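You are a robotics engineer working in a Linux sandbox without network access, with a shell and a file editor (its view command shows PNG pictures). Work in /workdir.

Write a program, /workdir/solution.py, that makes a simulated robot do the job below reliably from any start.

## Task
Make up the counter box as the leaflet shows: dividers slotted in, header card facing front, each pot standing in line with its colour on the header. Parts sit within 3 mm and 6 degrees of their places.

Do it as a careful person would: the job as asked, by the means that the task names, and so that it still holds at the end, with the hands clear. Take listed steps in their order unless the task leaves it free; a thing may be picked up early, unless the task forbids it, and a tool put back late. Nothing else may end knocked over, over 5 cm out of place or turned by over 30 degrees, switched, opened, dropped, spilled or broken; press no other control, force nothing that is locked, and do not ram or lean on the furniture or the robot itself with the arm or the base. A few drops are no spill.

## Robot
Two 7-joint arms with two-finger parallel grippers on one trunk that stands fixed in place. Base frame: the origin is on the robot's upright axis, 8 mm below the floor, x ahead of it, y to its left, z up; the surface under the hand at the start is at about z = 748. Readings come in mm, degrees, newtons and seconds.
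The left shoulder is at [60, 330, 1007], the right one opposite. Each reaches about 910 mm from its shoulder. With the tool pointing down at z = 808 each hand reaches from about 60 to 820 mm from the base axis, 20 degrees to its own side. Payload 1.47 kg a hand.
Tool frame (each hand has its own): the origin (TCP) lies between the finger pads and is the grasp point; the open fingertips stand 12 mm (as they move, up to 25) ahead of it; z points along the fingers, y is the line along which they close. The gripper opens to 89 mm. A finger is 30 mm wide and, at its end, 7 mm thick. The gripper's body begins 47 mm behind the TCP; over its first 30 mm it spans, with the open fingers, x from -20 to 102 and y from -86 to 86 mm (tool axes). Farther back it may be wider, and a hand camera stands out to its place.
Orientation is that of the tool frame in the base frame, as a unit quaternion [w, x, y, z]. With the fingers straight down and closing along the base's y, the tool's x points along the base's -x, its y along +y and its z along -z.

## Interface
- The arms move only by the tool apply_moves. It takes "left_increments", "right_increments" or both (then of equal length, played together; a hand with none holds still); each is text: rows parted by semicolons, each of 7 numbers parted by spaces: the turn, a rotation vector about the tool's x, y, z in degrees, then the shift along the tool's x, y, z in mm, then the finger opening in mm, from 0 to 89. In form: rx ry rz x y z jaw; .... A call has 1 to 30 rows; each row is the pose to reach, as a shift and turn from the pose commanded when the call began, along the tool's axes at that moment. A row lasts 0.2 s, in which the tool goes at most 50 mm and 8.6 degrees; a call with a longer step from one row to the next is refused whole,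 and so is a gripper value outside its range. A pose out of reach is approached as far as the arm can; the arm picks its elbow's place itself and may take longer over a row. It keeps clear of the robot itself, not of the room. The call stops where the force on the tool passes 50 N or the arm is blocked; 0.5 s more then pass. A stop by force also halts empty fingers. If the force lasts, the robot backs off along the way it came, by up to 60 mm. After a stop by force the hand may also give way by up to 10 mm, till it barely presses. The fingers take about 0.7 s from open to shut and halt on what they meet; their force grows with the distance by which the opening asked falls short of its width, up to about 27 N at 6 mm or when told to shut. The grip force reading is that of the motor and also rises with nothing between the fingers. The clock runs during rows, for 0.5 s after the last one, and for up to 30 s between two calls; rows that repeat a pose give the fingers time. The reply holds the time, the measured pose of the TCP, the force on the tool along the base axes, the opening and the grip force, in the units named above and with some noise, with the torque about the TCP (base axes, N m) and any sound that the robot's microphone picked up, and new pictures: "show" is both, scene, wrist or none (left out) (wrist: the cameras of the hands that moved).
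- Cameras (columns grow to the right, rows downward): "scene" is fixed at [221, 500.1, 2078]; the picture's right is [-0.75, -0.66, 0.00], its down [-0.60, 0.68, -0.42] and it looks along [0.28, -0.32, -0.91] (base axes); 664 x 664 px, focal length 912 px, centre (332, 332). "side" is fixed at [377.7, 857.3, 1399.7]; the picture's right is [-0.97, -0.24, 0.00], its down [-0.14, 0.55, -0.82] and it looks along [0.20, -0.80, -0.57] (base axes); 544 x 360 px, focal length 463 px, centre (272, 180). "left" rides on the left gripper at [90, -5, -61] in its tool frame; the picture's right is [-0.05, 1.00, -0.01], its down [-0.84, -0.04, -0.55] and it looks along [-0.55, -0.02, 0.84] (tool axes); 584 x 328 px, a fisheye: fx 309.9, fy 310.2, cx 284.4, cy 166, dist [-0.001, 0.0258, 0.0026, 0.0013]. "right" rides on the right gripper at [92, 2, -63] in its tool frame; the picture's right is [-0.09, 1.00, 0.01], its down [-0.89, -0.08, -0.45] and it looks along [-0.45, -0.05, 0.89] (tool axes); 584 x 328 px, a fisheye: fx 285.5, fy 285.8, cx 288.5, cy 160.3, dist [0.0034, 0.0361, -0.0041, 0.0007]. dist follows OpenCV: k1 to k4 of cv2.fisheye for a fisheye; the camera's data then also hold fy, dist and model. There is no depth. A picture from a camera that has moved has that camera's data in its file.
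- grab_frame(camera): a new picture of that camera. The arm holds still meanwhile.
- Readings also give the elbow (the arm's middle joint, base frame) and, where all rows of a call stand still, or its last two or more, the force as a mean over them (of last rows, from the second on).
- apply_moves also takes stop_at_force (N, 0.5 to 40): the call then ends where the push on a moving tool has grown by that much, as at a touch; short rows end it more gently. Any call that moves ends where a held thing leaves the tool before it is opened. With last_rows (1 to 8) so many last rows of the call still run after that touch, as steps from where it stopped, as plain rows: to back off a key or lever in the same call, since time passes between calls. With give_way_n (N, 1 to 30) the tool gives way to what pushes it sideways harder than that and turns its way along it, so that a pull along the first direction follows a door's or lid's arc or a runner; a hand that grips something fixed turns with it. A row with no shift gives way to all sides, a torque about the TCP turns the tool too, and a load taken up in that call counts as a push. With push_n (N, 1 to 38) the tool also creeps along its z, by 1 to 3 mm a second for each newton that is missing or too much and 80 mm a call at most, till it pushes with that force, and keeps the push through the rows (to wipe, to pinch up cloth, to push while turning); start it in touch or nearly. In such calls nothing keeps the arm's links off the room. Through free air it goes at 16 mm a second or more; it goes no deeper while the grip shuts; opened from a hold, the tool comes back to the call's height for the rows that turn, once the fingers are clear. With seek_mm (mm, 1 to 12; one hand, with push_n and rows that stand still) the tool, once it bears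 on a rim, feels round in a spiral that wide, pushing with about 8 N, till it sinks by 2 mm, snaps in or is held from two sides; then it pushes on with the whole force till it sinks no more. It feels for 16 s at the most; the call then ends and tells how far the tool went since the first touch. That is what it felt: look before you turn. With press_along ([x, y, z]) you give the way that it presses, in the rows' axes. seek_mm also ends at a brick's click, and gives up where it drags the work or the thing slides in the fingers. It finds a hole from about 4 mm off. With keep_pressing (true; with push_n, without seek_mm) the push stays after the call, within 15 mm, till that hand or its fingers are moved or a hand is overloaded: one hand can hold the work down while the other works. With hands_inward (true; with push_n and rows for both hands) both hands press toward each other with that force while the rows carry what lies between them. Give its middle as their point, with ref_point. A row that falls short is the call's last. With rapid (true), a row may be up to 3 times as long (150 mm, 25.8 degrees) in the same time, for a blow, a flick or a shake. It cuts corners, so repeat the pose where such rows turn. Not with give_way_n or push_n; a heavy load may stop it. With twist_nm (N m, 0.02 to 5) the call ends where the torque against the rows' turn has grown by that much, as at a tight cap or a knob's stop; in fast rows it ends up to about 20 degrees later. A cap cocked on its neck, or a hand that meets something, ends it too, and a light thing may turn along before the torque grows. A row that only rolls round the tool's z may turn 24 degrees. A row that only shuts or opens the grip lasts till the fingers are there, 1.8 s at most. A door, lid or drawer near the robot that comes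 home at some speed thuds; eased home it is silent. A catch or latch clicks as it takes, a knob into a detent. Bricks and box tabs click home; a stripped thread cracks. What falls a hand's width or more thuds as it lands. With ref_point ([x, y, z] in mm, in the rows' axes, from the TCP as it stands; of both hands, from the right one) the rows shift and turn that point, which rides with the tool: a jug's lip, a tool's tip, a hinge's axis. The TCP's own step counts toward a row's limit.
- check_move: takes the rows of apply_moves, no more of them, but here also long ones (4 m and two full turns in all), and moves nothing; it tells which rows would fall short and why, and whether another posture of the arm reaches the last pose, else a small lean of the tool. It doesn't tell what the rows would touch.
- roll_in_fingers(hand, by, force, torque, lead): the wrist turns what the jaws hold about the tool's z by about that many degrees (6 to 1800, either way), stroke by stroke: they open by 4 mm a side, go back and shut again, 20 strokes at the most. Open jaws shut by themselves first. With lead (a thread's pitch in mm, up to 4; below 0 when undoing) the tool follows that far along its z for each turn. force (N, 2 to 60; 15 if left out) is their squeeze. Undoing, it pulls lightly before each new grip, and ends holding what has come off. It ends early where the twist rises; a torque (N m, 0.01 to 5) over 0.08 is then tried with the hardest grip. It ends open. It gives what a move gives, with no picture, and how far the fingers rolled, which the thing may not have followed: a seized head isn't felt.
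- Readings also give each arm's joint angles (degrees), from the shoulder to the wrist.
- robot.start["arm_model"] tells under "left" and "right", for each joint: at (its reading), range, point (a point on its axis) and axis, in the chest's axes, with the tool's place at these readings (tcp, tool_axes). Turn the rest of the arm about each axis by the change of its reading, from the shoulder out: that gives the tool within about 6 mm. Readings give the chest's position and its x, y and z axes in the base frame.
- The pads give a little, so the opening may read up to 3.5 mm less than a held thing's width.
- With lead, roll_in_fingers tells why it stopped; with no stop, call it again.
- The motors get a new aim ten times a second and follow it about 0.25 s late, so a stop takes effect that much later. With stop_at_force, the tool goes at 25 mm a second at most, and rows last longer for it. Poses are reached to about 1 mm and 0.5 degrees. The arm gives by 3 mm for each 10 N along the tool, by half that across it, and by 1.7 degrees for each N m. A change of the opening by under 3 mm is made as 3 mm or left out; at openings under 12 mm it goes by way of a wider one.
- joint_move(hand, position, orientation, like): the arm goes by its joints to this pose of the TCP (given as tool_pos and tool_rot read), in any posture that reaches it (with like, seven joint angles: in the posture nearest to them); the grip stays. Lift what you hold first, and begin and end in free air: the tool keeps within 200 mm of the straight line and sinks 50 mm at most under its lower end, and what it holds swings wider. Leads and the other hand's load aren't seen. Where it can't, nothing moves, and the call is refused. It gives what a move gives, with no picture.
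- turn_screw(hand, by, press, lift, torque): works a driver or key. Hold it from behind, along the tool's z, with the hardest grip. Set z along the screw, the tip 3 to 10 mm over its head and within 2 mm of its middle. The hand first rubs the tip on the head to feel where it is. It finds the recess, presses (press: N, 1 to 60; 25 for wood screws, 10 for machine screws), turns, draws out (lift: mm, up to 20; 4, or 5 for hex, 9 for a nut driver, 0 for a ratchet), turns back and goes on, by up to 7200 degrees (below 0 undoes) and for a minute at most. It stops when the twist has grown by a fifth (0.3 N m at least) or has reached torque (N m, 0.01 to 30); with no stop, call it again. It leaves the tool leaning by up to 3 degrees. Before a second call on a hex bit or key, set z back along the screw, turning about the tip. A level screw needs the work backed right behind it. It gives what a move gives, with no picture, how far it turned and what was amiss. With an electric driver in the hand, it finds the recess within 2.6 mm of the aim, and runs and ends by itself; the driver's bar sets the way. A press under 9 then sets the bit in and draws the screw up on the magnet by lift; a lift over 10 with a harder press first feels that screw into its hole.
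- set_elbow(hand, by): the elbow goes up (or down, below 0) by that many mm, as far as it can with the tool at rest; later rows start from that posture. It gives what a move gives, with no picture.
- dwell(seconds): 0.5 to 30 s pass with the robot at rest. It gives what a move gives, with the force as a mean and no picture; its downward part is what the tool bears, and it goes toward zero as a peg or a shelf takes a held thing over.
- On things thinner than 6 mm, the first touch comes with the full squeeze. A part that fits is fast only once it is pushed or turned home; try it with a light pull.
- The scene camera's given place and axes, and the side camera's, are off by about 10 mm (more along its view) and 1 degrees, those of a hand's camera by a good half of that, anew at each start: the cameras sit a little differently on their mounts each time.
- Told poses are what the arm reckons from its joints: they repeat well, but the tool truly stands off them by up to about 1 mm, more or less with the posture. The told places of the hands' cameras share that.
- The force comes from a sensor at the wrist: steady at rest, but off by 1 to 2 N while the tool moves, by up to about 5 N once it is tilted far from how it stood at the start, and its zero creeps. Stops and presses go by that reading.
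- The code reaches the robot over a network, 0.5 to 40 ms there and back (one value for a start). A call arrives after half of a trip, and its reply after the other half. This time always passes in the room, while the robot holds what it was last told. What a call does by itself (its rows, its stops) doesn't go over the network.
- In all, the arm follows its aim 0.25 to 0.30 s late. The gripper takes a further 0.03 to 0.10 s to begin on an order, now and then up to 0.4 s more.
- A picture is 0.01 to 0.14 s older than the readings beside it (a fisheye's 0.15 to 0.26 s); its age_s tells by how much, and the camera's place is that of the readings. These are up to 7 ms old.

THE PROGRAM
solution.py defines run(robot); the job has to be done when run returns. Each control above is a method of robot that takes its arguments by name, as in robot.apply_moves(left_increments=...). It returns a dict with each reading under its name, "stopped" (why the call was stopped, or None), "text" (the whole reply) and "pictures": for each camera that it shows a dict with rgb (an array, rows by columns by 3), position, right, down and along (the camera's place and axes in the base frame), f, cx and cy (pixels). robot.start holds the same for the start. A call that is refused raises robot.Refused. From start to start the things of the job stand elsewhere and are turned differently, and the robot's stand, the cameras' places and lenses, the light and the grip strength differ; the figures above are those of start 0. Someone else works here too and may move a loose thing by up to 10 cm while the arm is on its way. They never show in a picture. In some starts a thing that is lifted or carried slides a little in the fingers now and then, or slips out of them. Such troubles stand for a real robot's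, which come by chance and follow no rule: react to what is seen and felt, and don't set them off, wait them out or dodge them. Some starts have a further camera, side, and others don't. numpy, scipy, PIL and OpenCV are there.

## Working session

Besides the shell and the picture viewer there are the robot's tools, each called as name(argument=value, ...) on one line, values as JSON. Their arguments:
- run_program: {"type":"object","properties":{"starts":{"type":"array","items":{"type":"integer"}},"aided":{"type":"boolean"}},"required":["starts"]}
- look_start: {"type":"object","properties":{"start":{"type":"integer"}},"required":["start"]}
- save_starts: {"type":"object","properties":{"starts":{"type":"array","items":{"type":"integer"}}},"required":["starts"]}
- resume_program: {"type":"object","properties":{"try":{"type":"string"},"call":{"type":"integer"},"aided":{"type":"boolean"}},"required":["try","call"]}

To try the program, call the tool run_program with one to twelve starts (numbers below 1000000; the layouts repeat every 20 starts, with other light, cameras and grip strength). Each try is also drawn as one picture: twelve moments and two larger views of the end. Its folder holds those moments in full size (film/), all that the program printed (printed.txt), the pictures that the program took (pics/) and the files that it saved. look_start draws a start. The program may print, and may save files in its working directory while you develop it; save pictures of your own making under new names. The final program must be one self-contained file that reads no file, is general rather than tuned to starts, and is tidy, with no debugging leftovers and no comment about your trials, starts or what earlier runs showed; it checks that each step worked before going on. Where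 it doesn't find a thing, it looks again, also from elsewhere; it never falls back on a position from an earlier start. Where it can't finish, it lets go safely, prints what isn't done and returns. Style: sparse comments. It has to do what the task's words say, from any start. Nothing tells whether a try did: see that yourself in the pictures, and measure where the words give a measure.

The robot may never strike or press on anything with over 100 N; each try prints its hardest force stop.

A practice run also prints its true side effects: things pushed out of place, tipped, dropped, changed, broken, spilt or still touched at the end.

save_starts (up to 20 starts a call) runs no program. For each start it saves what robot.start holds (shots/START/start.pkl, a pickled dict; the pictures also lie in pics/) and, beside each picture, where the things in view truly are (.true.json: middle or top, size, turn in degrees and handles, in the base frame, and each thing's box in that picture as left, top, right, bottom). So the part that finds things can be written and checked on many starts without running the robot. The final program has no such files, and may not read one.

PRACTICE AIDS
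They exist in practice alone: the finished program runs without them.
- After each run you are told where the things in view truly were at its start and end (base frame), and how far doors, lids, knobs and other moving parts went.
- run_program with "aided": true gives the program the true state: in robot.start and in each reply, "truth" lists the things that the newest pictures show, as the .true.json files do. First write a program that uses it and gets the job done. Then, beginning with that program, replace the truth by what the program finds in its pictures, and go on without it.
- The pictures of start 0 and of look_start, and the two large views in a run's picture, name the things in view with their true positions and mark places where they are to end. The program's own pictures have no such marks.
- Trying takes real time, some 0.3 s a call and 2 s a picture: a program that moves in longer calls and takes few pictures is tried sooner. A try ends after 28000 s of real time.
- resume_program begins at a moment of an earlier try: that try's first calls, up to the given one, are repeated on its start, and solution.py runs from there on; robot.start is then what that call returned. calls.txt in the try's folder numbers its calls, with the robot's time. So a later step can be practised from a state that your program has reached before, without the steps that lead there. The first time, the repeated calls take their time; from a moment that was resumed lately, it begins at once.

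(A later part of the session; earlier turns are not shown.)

```bash
cd /workdir && cat src/p7_plan.py
```

```text
# ---------------------------------------------------------------- grips

POT_JAW, POT_LOOSE, POT_WIDE = 50, 44, 58
HOVER, POKE_GAP = 50.0, 8.0
EASY_GRIP, WRISTS_APART = 6.5, 200.0
HALF_IN = 26.0            # a card this far above its seat stands by itself


def tipped(point, angle):
    """A turn about the x axis through `point`."""
    return Pose(point) @ Pose(R=turn(angle * EX)) @ Pose(-np.asarray(point, float))


def cheapest(options, extra):
    """The best of (cost, choice) options; `extra` tells the costs that are slow to work out."""
    best = (np.inf, None)
    for cost, choice in sorted(options, key=lambda option: option[0]):
        if cost >= best[0]:
            break
        best = min(best, (cost + extra(choice), choice), key=lambda option: option[0])
    return best


@dataclass
class CardGrip:
    """How to take a card. One that stands far off is hooked by its top and tipped forward with its rack."""
    arm: Arm
    kind: Kind
    tool: Pose
    flip: Pose
    tip: float = 0.0
    hook: float = 0.0

    @property
    def jaw(self):
        return 28 if self.hook else 20

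    def poses(self, card):
        """Ready, round the card, gripping it, and with the card drawn out."""
        towards = np.sign(card.inv()(self.arm.shoulder)[1])
        round_it = card @ tipped(self.kind.height * EZ, -towards * self.hook)
        round_it = round_it.nudged(towards * self.hook / 5 * EY)
        held = card @ tipped((0, towards * self.kind.rack[1], -RACK_FLOOR), -towards * self.tip)
        return [pose @ self.tool for pose in (round_it.nudged(45 * EZ), round_it, held, held.nudged(24 * EZ))]


def pinch_tool(x, depth, side, lean):
    """Fingers on the faces of a card whose edge is the x axis; their lower corner is `depth` below it."""
    R = tool_rot(side, lean)
    return Pose((x, 0, 15 * abs(np.sin(np.radians(lean))) - depth) - tip_depth(3) * R[:, 2], R)


def card_tool(kind, offset, side, lean):
    return pinch_tool(offset, kind.pinch, side, lean).shifted(kind.height * EZ)


def plan_card(bench, card, seat):
    """The easiest grip with which one arm both takes the card and puts it in its seat."""
    kind, options = card.kind, []
    offsets = (-23, -20) if kind is SHORT else range(-100, 101, 20)
    for arm, side, offset, lean, flip in itertools.product(bench.arms, (0, 180), offsets, range(0, 41, 5), kind.flips):
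        tool = card_tool(kind, offset * (-1 if side else 1), side, lean)
        seated = arm.box @ seat @ flip @ tool
        cost = (arm.strain(seated, seated.shifted((DEPTH + HOVER) * EZ))
                + abs(offset - 10 * (kind is not SHORT)) / 45 + abs(lean - 15) / 15)
        for tip in (0,) if kind is SHORT else (0, 12, 18, 24):
            for hook in range(tip, 49, 6) if tip else (0,):
                grip = CardGrip(arm, kind, tool, flip, tip, hook)
                strain = arm.strain(*grip.poses(card.pose)[1:]) if cost < np.inf else cost
                if strain < np.inf:
                    options.append((cost + strain + 2 * bool(tip) + tip / 20 + hook / 20, grip))
                    if arm.slack(grip.poses(card.pose)[1]) > 25:
                        break

    def crowding(grip):
        seated = bench.box.pose @ seat @ grip.flip @ grip.tool
        return max(bench.crowding(grip.poses(card.pose)[:3], grip.jaw, card), bench.crowding([seated], 14, card))

    best = cheapest(options, crowding)
    if best[1] is None:
        raise Trouble(f"no hand can get at the {kind.name}")
    g=best[1]; print('   plan',kind.name,g.arm.name,round(best[0],1),'off',g.tool(tip_depth(3)*EZ)[0].round(),'lean',np.degrees(np.arcsin(g.tool.R[0,2])).round(),'tip',g.tip,g.hook,[round(g.arm.slack(p)) for p in g.poses(card.pose)])  #DEV
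    return best[1]


def plan_seat(bench, arm, card, seat, tool, lift=0.0):
    """Cost and way round for bringing a card that is held like this to within `lift` of its seat."""
    def seated(box, way, height=lift):
        return (box @ way @ tool).shifted(height * EZ)

    if abs(tool.R[1, 1]) < 0.9 or tool.R[2, 2] > -0.6 or abs(tool(tip_depth(3) * EZ)[0]) > card.kind.length / 2 - 7:
        return np.inf, None
    ways = [seat @ flip for flip in card.kind.flips]
    return cheapest([(arm.strain(seated(arm.box, way), seated(arm.box, way, DEPTH + 10)), way) for way in ways],
                    lambda way: bench.crowding([seated(bench.box.pose, way)], 14, card))


@lru_cache(maxsize=None)
def loose_grips(kind):
    """Cost, tool, skew, opening and width of the grips on a card's faces and, for a divider, on its long edges."""
    grips, half, skews = [], kind.length / 2, range(-30, 31, 15)
    ends = [(2, Pose(kind.middle + s * half * EX, turn(s * 90 * EY)), kind.height / 2) for s in (-1, 1)]
    for cost, edge, reach in ((0, Pose(kind.height * EZ), half), (4, Pose(R=turn(180 * EY)), half), *ends):
        places = [-reach, *lattice((19 - reach, reach - 19), step=19)[:, 0], reach]
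        for x, depth, side, lean, skew in itertools.product(places, (19, 12), (0, 180), range(-30, 46, 15), skews):
            tool = edge @ tipped(-depth / 2 * EZ, skew) @ pinch_tool(x, depth, side, lean)
            doubt = abs(skew) / 12 + (19 - depth) / 5 + abs(lean - 10) / 40 + 4 * (abs(x) == reach)
            grips.append((cost + doubt, tool, skew, 16 + abs(skew) // 3, 3))
    for x, depth, side, lean, skew, face in () if kind is HEADER else itertools.product(
            lattice((10 - half, half - 10), step=15)[:, 0], (9, 4), (0, 180), (0, 10, 20, 30), skews, (-90, 90)):
        tool = Pose(kind.middle, turn((face + skew) * EX)) @ pinch_tool(x, depth + abs(skew) / 3, side, lean)
        doubt = 3 + abs(skew) / 8 + (9 - depth) / 5 + lean / 12
        if not lean or abs(tool((-15, 0, tip_depth(kind.height)))[0]) < half - 8:
            grips += [(doubt + (50 - jaw) / 5, tool, skew, jaw, kind.height) for jaw in (50, 44)]
    return [(cost + abs(abs(tool(25 * EZ)[0]) - 30) / (kind.length / 5), tool, *rest) for cost, tool, *rest in grips]


def plan_pickup(bench, card, pose, missed=()):
    """Cost and grip for picking up a card that lies in this pose; the tips may come down on what it lies on."""
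    grips = [grip for grip in loose_grips(card.kind) if pose.R[2] @ grip[1].R[:, 2] < -0.45]
    hands = [(pose @ tool).nudged(-(2 if width == 3 else 6) * EZ) for _, tool, _, _, width in grips]
    tips = [hand(np.vstack([corners(b) for b in finger_blocks(grip[3])[::4]])) for hand, grip in zip(hands, grips)]
    free = distances(np.reshape(tips, (-1, 16, 3)), bench.obstacles(card), 3).min(1) > 1
    options = [(grips[k][0] + arm.strain(hands[k], hands[k].nudged(-40 * EZ)), (arm, hands[k], *grips[k][1:]))
               for k in np.flatnonzero(free) for arm in bench.arms]

    def crowding(choice):
        hand, jaw = choice[1], choice[4]
        if bench.crowding([hand], jaw, card, spare=1) == np.inf:
            return np.inf
        again = sum(max(choice[2].gap(tool)) < 14 for tool in missed)
        return 3 * again + bench.crowding([hand.nudged(-back * EZ) for back in (7, 22, 40)], jaw, card, spare=1)

    cost, choice = cheapest(options, crowding)
    return cost, choice and (choice[0], *choice[2:])


def plan_poke(bench, card, shift):
    """Cost, arm and pose of the shut fingers from which they push the card by `shift`."""
    way, middle = unit(shift), card.kind.middle
    edges = card.pose([0 * EZ, 2 * middle, *(middle + s * card.kind.length / 2 * EX for s in (-1, 1))])
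    edge, options = edges[np.argmin(edges @ way)], []
    for arm, yaw, lean, aside in itertools.product(bench.arms, range(-120, 121, 15), (0, 15, 30), (0, -11, 11)):
        R = tool_rot(yaw, lean)
        tips = lattice((-15, 15), (-7, 7), [tip_depth(0)] * 2, step=30) @ R.T
        lowest = tips[tips[:, 2] < tips[:, 2].min() + 1].mean(0)
        place = edge + aside * np.cross(EZ, way) - (POKE_GAP + np.max((tips - lowest) @ way)) * way
        tool = Pose(np.r_[place[:2], max(bench.table(), edge[2] - 10)] - lowest, R)
        options.append((arm.strain(tool, tool.shifted(shift)) + lean / 30 + abs(aside) / 8, (arm, tool, shift)))
    return cheapest(options, lambda choice: bench.crowding(
        [choice[1].shifted(t * shift + 4 * EZ) for t in (0, 0.5, 1)], 0, card, spare=1))


def plan_push(bench, card):
    """Arm, pose of the shut fingers, and a push after which the card can be picked up; None if there is none."""
    points, things = card.pose(skin(card.blocks, 8)), bench.obstacles(card)[1:]
    least, options = min(2.0, clearance(points, things)) - 3, []
    for way, far in itertools.product(circle(4) @ turn(card.pose.yaw * EZ).T, (20, 40, 60, 90)):
        if all(clearance(points + gone * way, things) > least for gone in range(10, far + 1, 10)):
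            cost, choice = plan_poke(bench, card, far * way)
            options.append((cost + far / 25, choice))
    return cheapest(options, lambda choice: plan_pickup(bench, card, card.pose.shifted(choice[2]))[0])[1]


def slides(bench, card):
    """Cost and shifts of the ways along which a flat card can slide over the table."""
    points, things = card.pose(skin(card.blocks, 8)), bench.obstacles(card)[1:]
    least, axes = min(2.0, clearance(points, things)) - 3, 7 * turn(card.pose.yaw * EZ).T[:2]
    queue, visited, ways = [(0.0, [(0, 0)])], set(), []
    while queue:
        cost, way = heapq.heappop(queue)
        if way[-1] in visited or len(way) > 22:
            continue
        visited.add(way[-1])
        (i, j), room = way[-1], clearance(points + way[-1] @ axes, things, 15)
        if room > least:
            if len(way) > 2 and i % 2 == j % 2 == 0:
                ways.append((cost + (15 - room) / 5, way @ axes))
            for di, dj in itertools.product((-1, 0, 1), repeat=2):
                heapq.heappush(queue, (cost + np.hypot(di, dj) * max(0.2, 0.7 - room / 4), way + [(i + di, j + dj)]))
    return sorted(ways, key=lambda way: way[0])[:60]


def plan_drag(bench, card):
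    """Arm, pose of the shut fingers on a flat card, and shifts to where it is easy to pick up; or None."""
    tools = []
    for arm, along, turned, lean in itertools.product(bench.arms, (0, -20, 20), range(0, 360, 45), (0, 15, 30)):
        R = tool_rot(card.pose.yaw + turned, lean)
        tip = R @ (-15 * bool(lean), 0, tip_depth(0))
        tool = Pose(card.pose(card.kind.middle + along * EX) + 1.5 * EZ - tip, R)
        cost = arm.strain(tool) + lean / 15 + abs(along) / 15
        if cost < np.inf:
            tools.append((cost + bench.crowding([tool], 0, card, spare=2), (arm, tool)))

    def fingers(way):
        def cost(choice):
            poses = [choice[1].shifted(shift) for shift in way]
            return choice[0].strain(*poses) + bench.crowding(poses, 0, card, spare=2)

        return cheapest(sorted(tools, key=lambda option: option[0])[:12], cost)[1]

    _, way = cheapest(slides(bench, card), lambda way:
                      plan_pickup(bench, card, card.pose.shifted(way[-1]))[0] - 3 if fingers(way) else np.inf)
    return None if way is None else (*fingers(way), way)


def in_air(arm, tool):
    """The cost of a pose between the two arms: the fingers had best point down or inwards."""
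    z = tool.R[:, 2]
    return np.inf if z[2] > 0.15 else arm.strain(tool) + 1.5 * (1 + z[2]) + 6 * max(0.0, arm.side * z[1] + 0.2)


def wrists_apart(arm, tool, other_tool):
    apart = tool(-WRIST_BACK * EZ) - other_tool(-WRIST_BACK * EZ)
    return arm.side * apart[1] > 120 and np.linalg.norm(apart) > WRISTS_APART


def closeness(held, width, tools):
    """The cost of putting a second hand on a card with each of the tools, beside the hand at `held`."""
    points = np.array([[tool.shifted(up * EZ)(hand_points(24)) for up in (0, 35)] for tool in tools])
    room = distances(points, [Thing("hand", held, BODY + finger_blocks(width))], 35).min((1, 2))
    apart = np.linalg.norm([tool(-WRIST_BACK * EZ) - held(-WRIST_BACK * EZ) for tool in tools], axis=1)
    lever = np.abs([tool(tip_depth(3) * EZ)[0] for tool in tools])
    return np.where((room > 6) & (apart > WRISTS_APART), (35 - room) / 8 + lever / 60, np.inf)


@lru_cache(maxsize=None)
def edge_grips(kind):
    """The tools for a card's top edge, and the cost of passing the card from each to each."""
    offsets = (-42, -32, -23, 23, 32, 42) if kind is SHORT else np.linspace(-112, 112, 9)
    tools = [card_tool(kind, *grip) for grip in itertools.product(offsets, (0, 180), range(-30, 31, 15))]
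    return tools, np.array([closeness(tool, 3, tools) for tool in tools])


def top_grips(bench, giver, seat):
    """Cost and tool of the grips that are open to the other hand, with the passes that must follow."""
    card, (tools, passing) = giver.load, edge_grips(giver.load.kind)
    costs = np.array([[min(plan_seat(bench, arm, card, seat, tool, lift)[0] + lift / 9 for lift in (0, HALF_IN))
                       for tool in tools] for arm in (bench.other(giver), giver)])
    for _ in range(3):
        costs = np.minimum(costs, 5 + (passing + costs[::-1, None]).min(-1))
    costs = costs[0] + closeness(giver.hold.inv(), giver.gap, tools)
    return [(cost, tool) for cost, tool in zip(costs, tools) if cost < np.inf]


def plan_taking(taker, giving, pose, grips):
    """Cost and tool for taking over a card at `pose` from the hand at `giving`."""
    def strain(tool):
        return in_air(taker, pose @ tool) if wrists_apart(taker, pose @ tool, giving) else np.inf

    return cheapest(grips, strain)


def plan_show(bench, giver, grips):
    """Where the giver holds its card up to the other hand, for a look and for one of these grips."""
    spot, tool, options = np.array([480, 0, bench.table() + 190]), giver.hold.inv(), []
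    for yaw, roll, pitch in itertools.product(range(0, 360, 30), range(-90, 91, 30), range(-60, 61, 30)):
        pose = Pose(spot, turn(yaw * EZ) @ turn(roll * EX) @ turn(pitch * EY)).nudged(-giver.load.kind.middle)
        low = pose(corners(giver.load.kind.block))[:, 2].min()
        pose = pose.shifted(max(0.0, bench.table() + 110 - low) * EZ)
        options.append((in_air(giver, pose @ tool) + 1.5 * abs(pose.R[0, 1]) + abs(pitch) / 60, pose))
    taker = bench.other(giver)
    _, pose = cheapest(options, lambda pose: plan_taking(taker, pose @ tool, pose, grips)[0] if grips else 0)
    if pose is None:
        raise Trouble(f"the {giver.load.name} cannot be passed to the other hand")
    print('   show plan',giver.name,'z',(pose@tool).R[:,2],'yaw',round(tool_yaw((pose@tool).R)),'card up',pose.R[:,2],len(grips))  #DEV
    return pose @ tool


def pot_tool(lean):
    """The fingers stay on the lid, above the walls of a cell."""
    R = tool_rot(0, lean)
    depth = 14 - 15 * np.sin(np.radians(lean))
    return Pose((POT_HEIGHT - depth) * EZ - tip_depth(2 * POT_RADIUS) * R[:, 2], R)


def best_turn(bench, arm, pot, place, tool, jaw):
    """Cost and pose of the best way round to have the hand on a pot that stands at `place`."""
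    def crowding(pose):
        over_rim = clearance((pose @ tool)(hand_points(jaw)), [bench.box], 5)
        eye = (pose @ tool)(arm.lens.p - 35 * EZ)
        unseen = hidden_from(eye, pose(15 * circle(6) + POT_HEIGHT * EZ), bench.obstacles(pot))
        cost = bench.crowding([pose @ tool], jaw, pot, bench.box)
        if cost == np.inf and jaw == POT_LOOSE:
            cost = 10 + 8 * bench.crowding([pose @ tool], jaw, pot, bench.box, spare=3)
        return cost + (np.inf if over_rim < 0 else (5 - over_rim) / 4) + 5 * unseen.mean()

    poses = [flat_pose(*place, bench.box.pose.yaw + yaw) for yaw in range(-135, 136, 15)]
    return cheapest([(arm.strain(pose @ tool, (pose @ tool).shifted(65 * EZ)) + abs(pose.yaw) / 200, pose)
                     for pose in poses], crowding)


def plan_pot(bench, arm, pot, place, jaw):
    """Cost and grip for taking a standing pot and setting it down at `place` with this arm."""
    def both_ends(tool):
        taking = best_turn(bench, arm, pot, pot.pose.p, tool, jaw)[0]
        return taking if taking == np.inf else taking + best_turn(bench, arm, pot, place, tool, POT_LOOSE)[0]

    return cheapest([(abs(lean - 9) / 12, pot_tool(lean)) for lean in range(5, 31, 5)], both_ends)


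def plan_rest(bench, arm, pot, tool):
    """Cost and pose for setting a pot on the table: standing if the grip allows, else with its lid to the robot."""
    slant = np.degrees(np.arctan2(tool.R[2, 0], -tool.R[2, 2]))
    leans, options = [(0, slant)] if abs(slant) < 64 else [], []
    if abs(slant) > 40:
        leans.append((6, np.clip(slant - 90 * np.sign(slant), -35, 50)))
    for (cost, lean), yaw, spot in itertools.product(leans, range(-120, 121, 30), bench.bare_spots(pot, 55)):
        R = tool_rot(yaw, lean) @ tool.R.T
        upright = abs(R[2, 2])
        middle = spot + (POT_HEIGHT / 2 * upright + POT_RADIUS * np.sqrt(max(0, 1 - upright ** 2))) * EZ
        pose = Pose(middle - POT_HEIGHT / 2 * R[:, 2], R)
        cost += bool(cost) * (abs(heading(-R[:, 2])) / 40 + 8 * upright)
        options.append((cost + abs(spot[1]) / 250 + np.linalg.norm(spot - pot.pose.p) / 400, pose))
    return cheapest(options, lambda pose: arm.strain(pose @ tool) + bench.crowding([pose @ tool], POT_WIDE, pot)
                    if arm.strain(pose @ tool) < np.inf else np.inf)


def plan_rescue(bench, pot):
    """Arm, grip and opening for picking up a pot in whatever pose; None if there is no way."""
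    options, rests = [], {}
    for arm, spin, slant in itertools.product(bench.arms, range(0, 360, 15), range(-165, 166, 15)):
        R = tool_rot(spin, slant)
        down = -(pot.pose.R @ R)[2, 2]
        strain = arm.strain(pot.pose @ Pose(35 * EZ - 19 * R[:, 2], R)) if down > 0.55 else np.inf
        for along, depth, jaw in itertools.product((8, 18, 30, 42, 51), (9, 5, 1), (POT_WIDE, POT_LOOSE + 2)):
            if strain < np.inf:
                cost = (strain + 2 * (1 - down) + abs(along - 33) / 15 + (9 - depth) / 4 + (POT_WIDE - jaw) / 8
                        + 6 * (abs(slant) > 64))
                options.append((cost, (arm, Pose(along * EZ + (depth - tip_depth(37)) * R[:, 2], R), jaw, slant)))

    def extra(choice):
        arm, tool, jaw, slant = choice
        poses = [(pot.pose @ tool).nudged(-back * EZ) for back in (0, 20, 45)]
        cost = bench.crowding(poses[:1], jaw, pot, spare=1.5)
        if cost == np.inf or bench.crowding(poses[1:], jaw, pot, spare=1.5) + arm.strain(*poses) == np.inf:
            return np.inf
        if (arm, slant) not in rests:
            rests[arm, slant] = plan_rest(bench, arm, pot, tool)[0] - 6 * (abs(slant) > 64)
        return cost + rests[arm, slant]

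    cost, choice = cheapest(options, extra)
    if choice: print('   rescue plan',pot.name,pot.pose(29*EZ).round(),'axis',pot.pose.R[:,2],choice[0].name,round(cost,1),'slant',choice[3],'jaw',choice[2],'tips',choice[1](24*EZ).round(),'z',(pot.pose@choice[1]).R[:,2],'rest',round(rests[choice[0],choice[3]],1))  #DEV
    return choice and choice[:3]
```

```bash
cd /workdir && cat src/p8_cards.py
```

```text
# ---------------------------------------------------------------- dividers and header

class Rack:
    """The cards of one kind: finds them in their rack and draws them out."""

    def __init__(self, bench, kind):
        self.bench, self.kind = bench, kind
        self.base = Thing("rack", None, rack_bars(kind))
        self.waiting = {slot: Thing(kind.name, None, [kind.block], kind) for slot in kind.slots}
        self.fresh, self.misses = False, 0

    @property
    def parts(self):
        return [self.base, *self.waiting.values()]

    def others(self):
        return [thing for thing in (self.bench.box, *self.bench.things) if thing not in self.parts]

    def stand(self, pose):
        if self.base.pose is None:
            self.bench.things += self.parts
        self.base.pose = pose
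        for slot, card in self.waiting.items():
            card.pose = pose.nudged(slot * EY)

    def find(self, views):
        """Searches the whole table, or round the place where the rack last stood."""
        last = self.base.pose
        if last:
            yaws, area = last.yaw + np.arange(-45, 46, 3), around(last.p, 130)
        else:
            yaws, area = np.arange(30, 151, 3) if self.kind is HEADER else np.arange(0, 180, 3), self.bench.area
        pose = find_rack(views, self.kind, list(self.waiting), yaws, self.bench.table(), area, self.others())
        if pose:
            self.stand(pose)
        return pose is not None

    def adjust(self, views):
        """Follows a rack that has been nudged."""
        edges, blocks = rack_model(self.kind, self.waiting)
        pose, sharpness = edge_search(views, self.base.pose, edges, blocks, (12, 12, 0, 0, 0, 6), self.others())
        if sharpness > 0.35:
            self.stand(pose)

    def sight(self, arm):
        """A fresh look at the rack from some way off, and from elsewhere if need be."""
        target, views = self.base.pose(self.kind.height / 2 * EZ), []
        for turned, distance in ((0, 300), (-30, 360), (30, 360)):
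            views.append(self.bench.view_from(arm, target, 0.4 * arm.bearing(target) + turned, 28, distance))
            if self.find(views):
                return
        raise Trouble(f"the {self.kind.name} was not found in its rack")

    def next_card(self):
        return min(self.waiting.items(), key=lambda item: np.linalg.norm(item[1].pose.p - self.bench.box.pose.p))

    def take(self, seat):
        bench, (slot, card) = self.bench, self.next_card()
        self.misses += 1
        arm = plan_card(bench, card, seat).arm
        if not self.fresh:
            bench.park(bench.other(arm))
            self.sight(arm)
        self.fresh = False
        grip = plan_card(bench, card, seat)
        arm = grip.arm
        if not bench.other(arm).aside:
            bench.park(bench.other(arm))
        bench.reach_out(arm, grip.poses(card.pose)[0], grip.jaw)
        view = bench.look(arm)
        edges, blocks = rack_model(self.kind, self.waiting)
        level = self.base.pose.shifted((bench.table(arm) + RACK_FLOOR - self.base.pose.p[2]) * EZ)
        spans = (7 if self.kind is SHORT else 0, 6, 0, 0, 0, 3)
        pose, sharpness = edge_search([view], level, edges, blocks, spans, self.others())
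        print('      hover',round(sharpness,2),(level.inv()@pose).p,round((level.inv()@pose).yaw,1))  #DEV
        if sharpness < 0.3:
            raise Trouble(f"the {self.kind.name} is not where it was")
        self.stand(pose)
        ready, round_it, held, drawn = grip.poses(card.pose)
        arm.move(ready.towards(round_it, 0.4))
        if arm.feel(round_it, 6, 5) > 3:
            arm.move(ready)
            raise Trouble(f"the fingers met something at the {self.kind.name}")
        if grip.tip:
            arm.move(held, step=5, angle=2.5, rest=1)
        if not arm.grip(card, grip.tool, 3):
            arm.set_jaw(grip.jaw)
            arm.move(drawn)
            raise Trouble(f"the fingers missed the {self.kind.name}")
        self.misses = 0
        arm.move(drawn, step=5)
        say(arm,'   drawn')  #DEV
        del self.waiting[slot]
        self.fresh = True


class Fitting:
    """Brings one card into one seat, from its rack or from wherever it has fallen."""

    def __init__(self, bench, racks, pots, kind, seat):
        self.bench, self.racks, self.pots, self.kind, self.seat = bench, racks, pots, kind, seat
        self.card, self.known_hold, self.missed = None, False, []

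    @property
    def holder(self):
        return next((arm for arm in self.bench.arms if self.card and arm.load is self.card), None)

    def run(self):
        rack = self.racks[self.kind]
        if self.card is None or self.card in rack.waiting.values():
            slot, self.card = rack.next_card()
            if rack.misses < 2:
                rack.take(self.seat)
                self.known_hold = True
            else:
                del rack.waiting[slot]
                rack.misses = 0
        if not self.holder and self.recover():
            return
        for _ in range(6):
            if self.known_hold and self.way_in():
                return self.slot_in(self.holder)
            self.regrip(self.holder)
        raise Trouble(f"no hand has the {self.kind.name} by its top edge")

    def way_in(self):
        arm = self.holder
        return plan_seat(self.bench, arm, self.card, self.seat, arm.hold.inv(), HALF_IN)[1]

    def post(self, arm, goal):
        """Puts the idle hand where it sees the box and the card above it, clear of the card's way there."""
        bench, helper, target = self.bench, self.bench.other(arm), self.bench.box.pose(45 * EZ)
        way = [arm.aim, *bench.route(arm, goal, (arm.aim.p[2], goal.p[2]))[::-3]]
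        passing = [replace(thing, pose=pose @ hold)
                   for pose in way for thing, hold in ((arm.hand, Pose()), (arm.load, arm.hold))]
        liked = 110 if self.kind is SHORT else 135
        options = []
        for distance, tilt, yaw in itertools.product((290, 340, 390, 440), (68, 60), range(95, 146, 10)):
            pose = helper.eye_pose(target, bench.box.pose.yaw + helper.side * yaw, -tilt, distance)
            there = helper.aim.gap(pose)[0] < 3
            options.append((distance / 50 + abs(yaw - liked) / 15 - tilt / 10 - 2.5 * there, there, pose))
        for _, there, pose in sorted(options, key=lambda option: option[0]):
            points = pose(hand_points(OPEN))
            if (helper.slack(pose) > 15 and clearance(points, bench.obstacles()) > 20
                    and clearance(points, passing, 70) > 55):
                if not there:
                    bench.relocate(helper, pose, OPEN)
                helper.aside = "watching"
                return
        raise Trouble("the idle hand has no place to watch from")

    def watch(self, arm, box):
        """A picture from the idle hand, the step from the frame of `arm` to its own, and what may hide the card."""
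        view = self.bench.look(self.bench.other(arm))
        across = self.bench.box_in(view) @ box.inv()
        others = self.bench.obstacles(self.card, *(rack.base for rack in self.racks.values()))
        return view, across, [replace(thing, pose=across @ thing.pose) for thing in (arm.hand, *others)]

    def measure(self, arm, box):
        """Takes note of how the card has slid in the fingers; tells whether it was seen."""
        view, across, others = self.watch(arm, box)
        match, guess = CardMatch([view], self.kind, others), across @ self.card.pose
        pose, likeness = match.in_fingers(guess, arm.pinch, 1)
        if likeness < LIKE_CARD:
            pose, likeness = match.in_fingers(guess, arm.pinch, 2.5)
        if likeness > LIKE_CARD / 2 and (self.kind is not SHORT or max(pose.gap(guess)) > 2):
            arm.hold = (across @ arm.pose).inv() @ pose
        return likeness > LIKE_CARD / 2

    def slot_in(self, arm):
        bench, card, box, seat = self.bench, self.card, arm.box, self.way_in()
        for x, y in ((0, 0), (-1.2, 0), (0, 1.2), (0, -1.2), (1.5, 0), (-2.5, 0), (0, 2.4), (0, -2.4)):
            def tool(height):
                return box.nudged((x - (self.kind is SHORT), y, height)) @ seat @ arm.hold.inv()

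            self.post(arm, tool(DEPTH + HOVER))
            bench.travel(arm, tool(DEPTH + HOVER))
            card.pose, self.known_hold = arm.pose @ arm.hold, False
            box = bench.box_in(bench.look(arm))
            if not self.measure(arm, box) and (x or y) or not self.way_in():
                raise Trouble(f"the {card.name} has slid too far in the fingers")
            arm.move(tool(DEPTH + 5), step=12, angle=3)
            arm.settle(tool(DEPTH + 5))
            arm.feel_along((tool(DEPTH - 8), 5, 2), (tool(5), 9, 5), (tool(-4), 9, 2))
            height = (box.inv() @ arm.pose @ arm.hold).p[2] + DEPTH
            say(arm,f'   inserted 0 {height:.1f}')  #DEV
            if height < 4 or height < HALF_IN and bench.crowding([tool(0)], 3, card) == np.inf:
                break
            arm.move(tool(DEPTH + HOVER), step=10)
        else:
            raise Trouble(f"the {card.name} would not go into its slot")
        arm.set_jaw(14)
        card.pose, arm.load = box @ seat, None
        arm.move(arm.within_reach(arm.aim.shifted(60 * EZ)), step=15, rest=2)
        view, across, others = self.watch(arm, box)
        home = across @ card.pose
        pose, sharpness = edge_search([view], home, card_edges(self.kind, 4), card.blocks, (0, 0, 6, 0, 3, 0), others)
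        off = home.inv() @ pose
        print('      seated',round(sharpness,2),off.p,round(off.tilt,1))  #DEV
        if max(height, off.p[2] + abs(off.R[2, 0]) * self.kind.length / 3) > 2.5 or sharpness < 0.25:
            self.press_home()

    def press_home(self):
        """Presses on the card's top edge with shut fingers, and feels that it is down."""
        bench, kind = self.bench, self.kind
        for x in (0,) if kind is SHORT else (-PITCH, PITCH):
            tools = [(arm, arm.box @ self.seat @ pinch_tool(x, 0, side, lean).shifted(kind.height * EZ), lean)
                     for arm in bench.arms for side in (0, 180) for lean in range(0, 41, 5)]
            _, (arm, tool) = cheapest([(min(arm.strain(tool), 99) + lean / 15 + 3 * bool(arm.aside), (arm, tool))
                                       for arm, tool, lean in tools], lambda _: 0)
            if not bench.other(arm).aside:
                bench.park(bench.other(arm))
            bench.reach_out(arm, tool.shifted((HALF_IN + 8) * EZ), 0)
            arm.feel_along((tool.shifted(4 * EZ), 14, 4), (tool.shifted(-6 * EZ), 10, 2))
            height = arm.pose.p[2] - tool.p[2]
            say(arm,f'   pressed {height:.1f}')  #DEV
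            arm.move(tool.shifted(50 * EZ), step=15)
            if height > 3.5:
                raise Trouble(f"the {kind.name} does not go right down")

    def locate(self):
        """Finds the loose card in pictures from both hands; gives the pictures."""
        bench, card, views = self.bench, self.card, []
        for distance, least in ((200 + self.kind.length / 3, LIKE_CARD), (360, LIKE_CARD / 7)):
            target = np.r_[card.pose(self.kind.middle)[:2], bench.table() + 25]
            arms = [arm for arm in bench.arms if arm.side * target[1] > -CROSS_REACH]
            for arm in sorted(arms, key=lambda arm: bool(arm.aside)):
                views += bench.views_round(arm, target, distance)
            if len(arms) == 1:
                views += bench.views_round(arms[0], target, distance, slantwise=True)
            for rack in self.racks.values():
                rack.adjust(views[::2])
            pose = CardMatch(views, self.kind, bench.obstacles(card)).search(card.pose, bench.table(), least)
            if pose:
                card.pose = pose
                print('   rescue: card at',pose(self.kind.middle).round(),round(pose.yaw),round(pose.tilt))  #DEV
                return views
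        raise Trouble(f"the {card.name} was not found again")

    def lay_flat(self, table):
        """A card that is seen all but flat on the table lies flat on it."""
        pose, middle = self.card.pose, self.kind.middle
        if pose(corners(self.kind.block))[:, 2].max() < table + 7.5:
            R = turn(np.degrees(np.cross(pose.R[:, 1], EZ)) * np.sign(pose.R[2, 1])) @ pose.R
            self.card.pose = Pose(np.r_[pose(middle)[:2], table + 1.5], R).nudged(-middle)

    def recover(self):
        """Picks the loose card up; tells whether it has turned out to sit in its seat instead."""
        bench, card = self.bench, self.card
        self.known_hold = self.racks[self.kind].fresh = False
        for attempt in range(4):
            views = self.locate()
            seats = [bench.box.pose @ self.seat @ flip for flip in self.kind.flips]
            if any(np.all(np.array(card.pose.gap(seat)) < (6, 4)) for seat in seats):
                self.press_home()
                card.pose = seats[0]
                return True
            self.lay_flat(bench.table())
            cost, plan = plan_pickup(bench, card, card.pose, self.missed)
            print('   pickup cost',cost)  #DEV
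            if cost + len(self.missed) > EASY_GRIP + 3 * attempt and self.drag():
                continue
            if plan:
                print('   rescue plan',plan[0].name,'tips',plan[1](24*EZ).round(),'z',(card.pose@plan[1]).R[:,2],plan[2:])  #DEV
                self.pick_up(views, *plan)
                return False
            if not self.push() and not self.pots.make_room(card):
                raise Trouble(f"no hand can get at the {card.name}")
        raise Trouble(f"the {card.name} cannot be picked up where it lies")

    def pick_up(self, views, arm, tool, skew, jaw, width):
        bench, card = self.bench, self.card
        bench.park(bench.other(arm))
        bench.relocate(arm, (card.pose @ tool).nudged(-45 * EZ), jaw)
        views = [view for view in views if view.arm is arm] + [bench.look(arm)] * 2
        was=card.pose  #DEV
        card.pose = CardMatch(views, self.kind, bench.obstacles(card)).polish(card.pose, np.repeat([1, 0], 3))
        self.lay_flat(bench.table(arm))
        print('      hover',card.pose.p-was.p)  #DEV
        self.missed.append(tool)
        bench.grasp(arm, card, tool, width, abs(skew) / 3)
        say(arm,'   gripped')  #DEV
        arm.square_up()
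        arm.feel(arm.within_reach(arm.aim.shifted(45 * EZ)), 15, 5)
        self.missed.clear()
        say(arm,'   lifted')  #DEV

    def drag(self):
        """Slides a card that lies on the table out into the open, under the fingertips; False if there is no way."""
        bench, card = self.bench, self.card
        plan = card.pose(corners(self.kind.block))[:, 2].max() < bench.table() + 12 and plan_drag(bench, card)
        if not plan:
            return False
        arm, tool, way = plan
        print('   rescue drag',arm.name,tool.p,tool.R[:,2],way[-1],len(way))  #DEV
        bench.park(bench.other(arm))
        bench.relocate(arm, tool.shifted(40 * EZ), 0)
        arm.feel_along((tool.shifted(6 * EZ), 6, 5), (tool.shifted(-6 * EZ), 4, 1.5))
        start = arm.aim
        arm.move(*(start.shifted(shift - 2 * EZ) for shift in way), step=5)
        say(arm,'   dragged')  #DEV
        card.pose = card.pose.shifted(way[-1])
        arm.move(arm.within_reach(arm.aim.shifted(50 * EZ)), step=15)
        return True

    def push(self):
        """Pushes the card to where the fingers can get round it; False if there is no way."""
        plan = plan_push(self.bench, self.card)
        if plan is None:
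            return False
        arm, tool, shift = plan
        print('   rescue push',arm.name,tool.p,shift)  #DEV
        self.bench.park(self.bench.other(arm))
        self.bench.relocate(arm, tool.shifted(40 * EZ), 0)
        if arm.feel(tool, 4, 3):
            arm.move(arm.pose.shifted(1.2 * EZ))
        start = arm.aim
        arm.feel(start.shifted(shift + POKE_GAP * unit(shift)), 8, 5)
        say(arm,'   pushed')  #DEV
        self.card.pose = self.card.pose.shifted(shift)
        arm.move(arm.aim.towards(start, 0.2), arm.within_reach(arm.aim.shifted(50 * EZ)), step=15)
        return True

    def inspect(self, giver):
        """The pose of the held card as the other hand sees it, from three sides."""
        bench, card, eye = self.bench, self.card, self.bench.other(giver)
        card.pose = giver.pose @ giver.hold
        middle, points = card.pose(self.kind.middle), card.pose(face_rows(self.kind)[:, :3])
        options, views = [], []
        for yaw, tilt, farther in itertools.product(range(-120, 121, 20), range(-70, 31, 20), (0, 50)):
            pose = eye.eye_pose(middle, yaw, tilt, 170 + self.kind.length / 3 + farther)
            camera = pose @ eye.lens
            options.append((in_air(eye, pose) + 5 * (1 - abs(camera.R[:, 2] @ card.pose.R[:, 1])) + farther / 40
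                            + 8 * hidden_from(camera.p, points, [giver.hand]).mean(), pose))

        def crowding(pose):
            if any((pose @ eye.lens).R[:, 2] @ view.camera.R[:, 2] > 0.85 for view in views):
                return np.inf
            near = clearance(pose(hand_points(OPEN)), [giver.hand, *bench.obstacles()], 40) < 35
            if near or not wrists_apart(eye, pose, giver.pose):
                return np.inf
            return 0.0 if eye.reaches(bench.way(eye, pose, OPEN) + [bench.wing(eye)]) else np.inf

        for _ in range(3):
            _, pose = cheapest(options, crowding)
            if pose:
                eye.aside = False
                bench.travel(eye, pose, OPEN)
                views.append(bench.look(eye))
        if len(views) < 2:
            raise Trouble(f"the other hand cannot get a look at the {card.name}")
        match = CardMatch(views, self.kind, [giver.hand, *bench.obstacles(card)])
        pose, likeness = match.in_fingers(card.pose, giver.pinch, 2.5, (3, 3, 2, 4 + giver.width / 5, 1.5, 3))
        if likeness < LIKE_CARD / 2:
            raise Trouble(f"the {card.name} is not seen in the hand")
        card.pose = match.right_way_round(pose, card.pose)
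        giver.hold = giver.pose.inv() @ card.pose
        giver.square_up()

    def regrip(self, giver):
        """Shows the card to the other hand, which takes it by the top edge unless it is already held there."""
        bench, card, taker = self.bench, self.card, self.bench.other(giver)
        bench.park(taker)
        bench.travel(giver, plan_show(bench, giver, [] if self.way_in() else top_grips(bench, giver, self.seat)))
        say(giver,'   showing')  #DEV
        self.inspect(giver)
        self.known_hold = True
        tool = not self.way_in() and plan_taking(taker, giver.pose, card.pose, top_grips(bench, giver, self.seat))[1]
        if tool:
            ready = (card.pose @ tool).nudged(-40 * EZ)
            if not taker.reaches(bench.way(taker, ready, 24) + [card.pose @ tool]):
                print('   rescue: taker withdraws first')  #DEV
                bench.withdraw(taker)
            bench.travel(taker, ready, 24)
            bench.grasp(taker, card, tool, 3, 2)
            say(taker,'   taken over')  #DEV
            giver.release(card.pose, giver.width + 16, 60)
        arm = self.holder
        bench.withdraw(bench.other(arm))
        if self.way_in():
            bench.travel(arm, arm.box.nudged((DEPTH + HOVER) * EZ) @ self.way_in() @ arm.hold.inv())
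```

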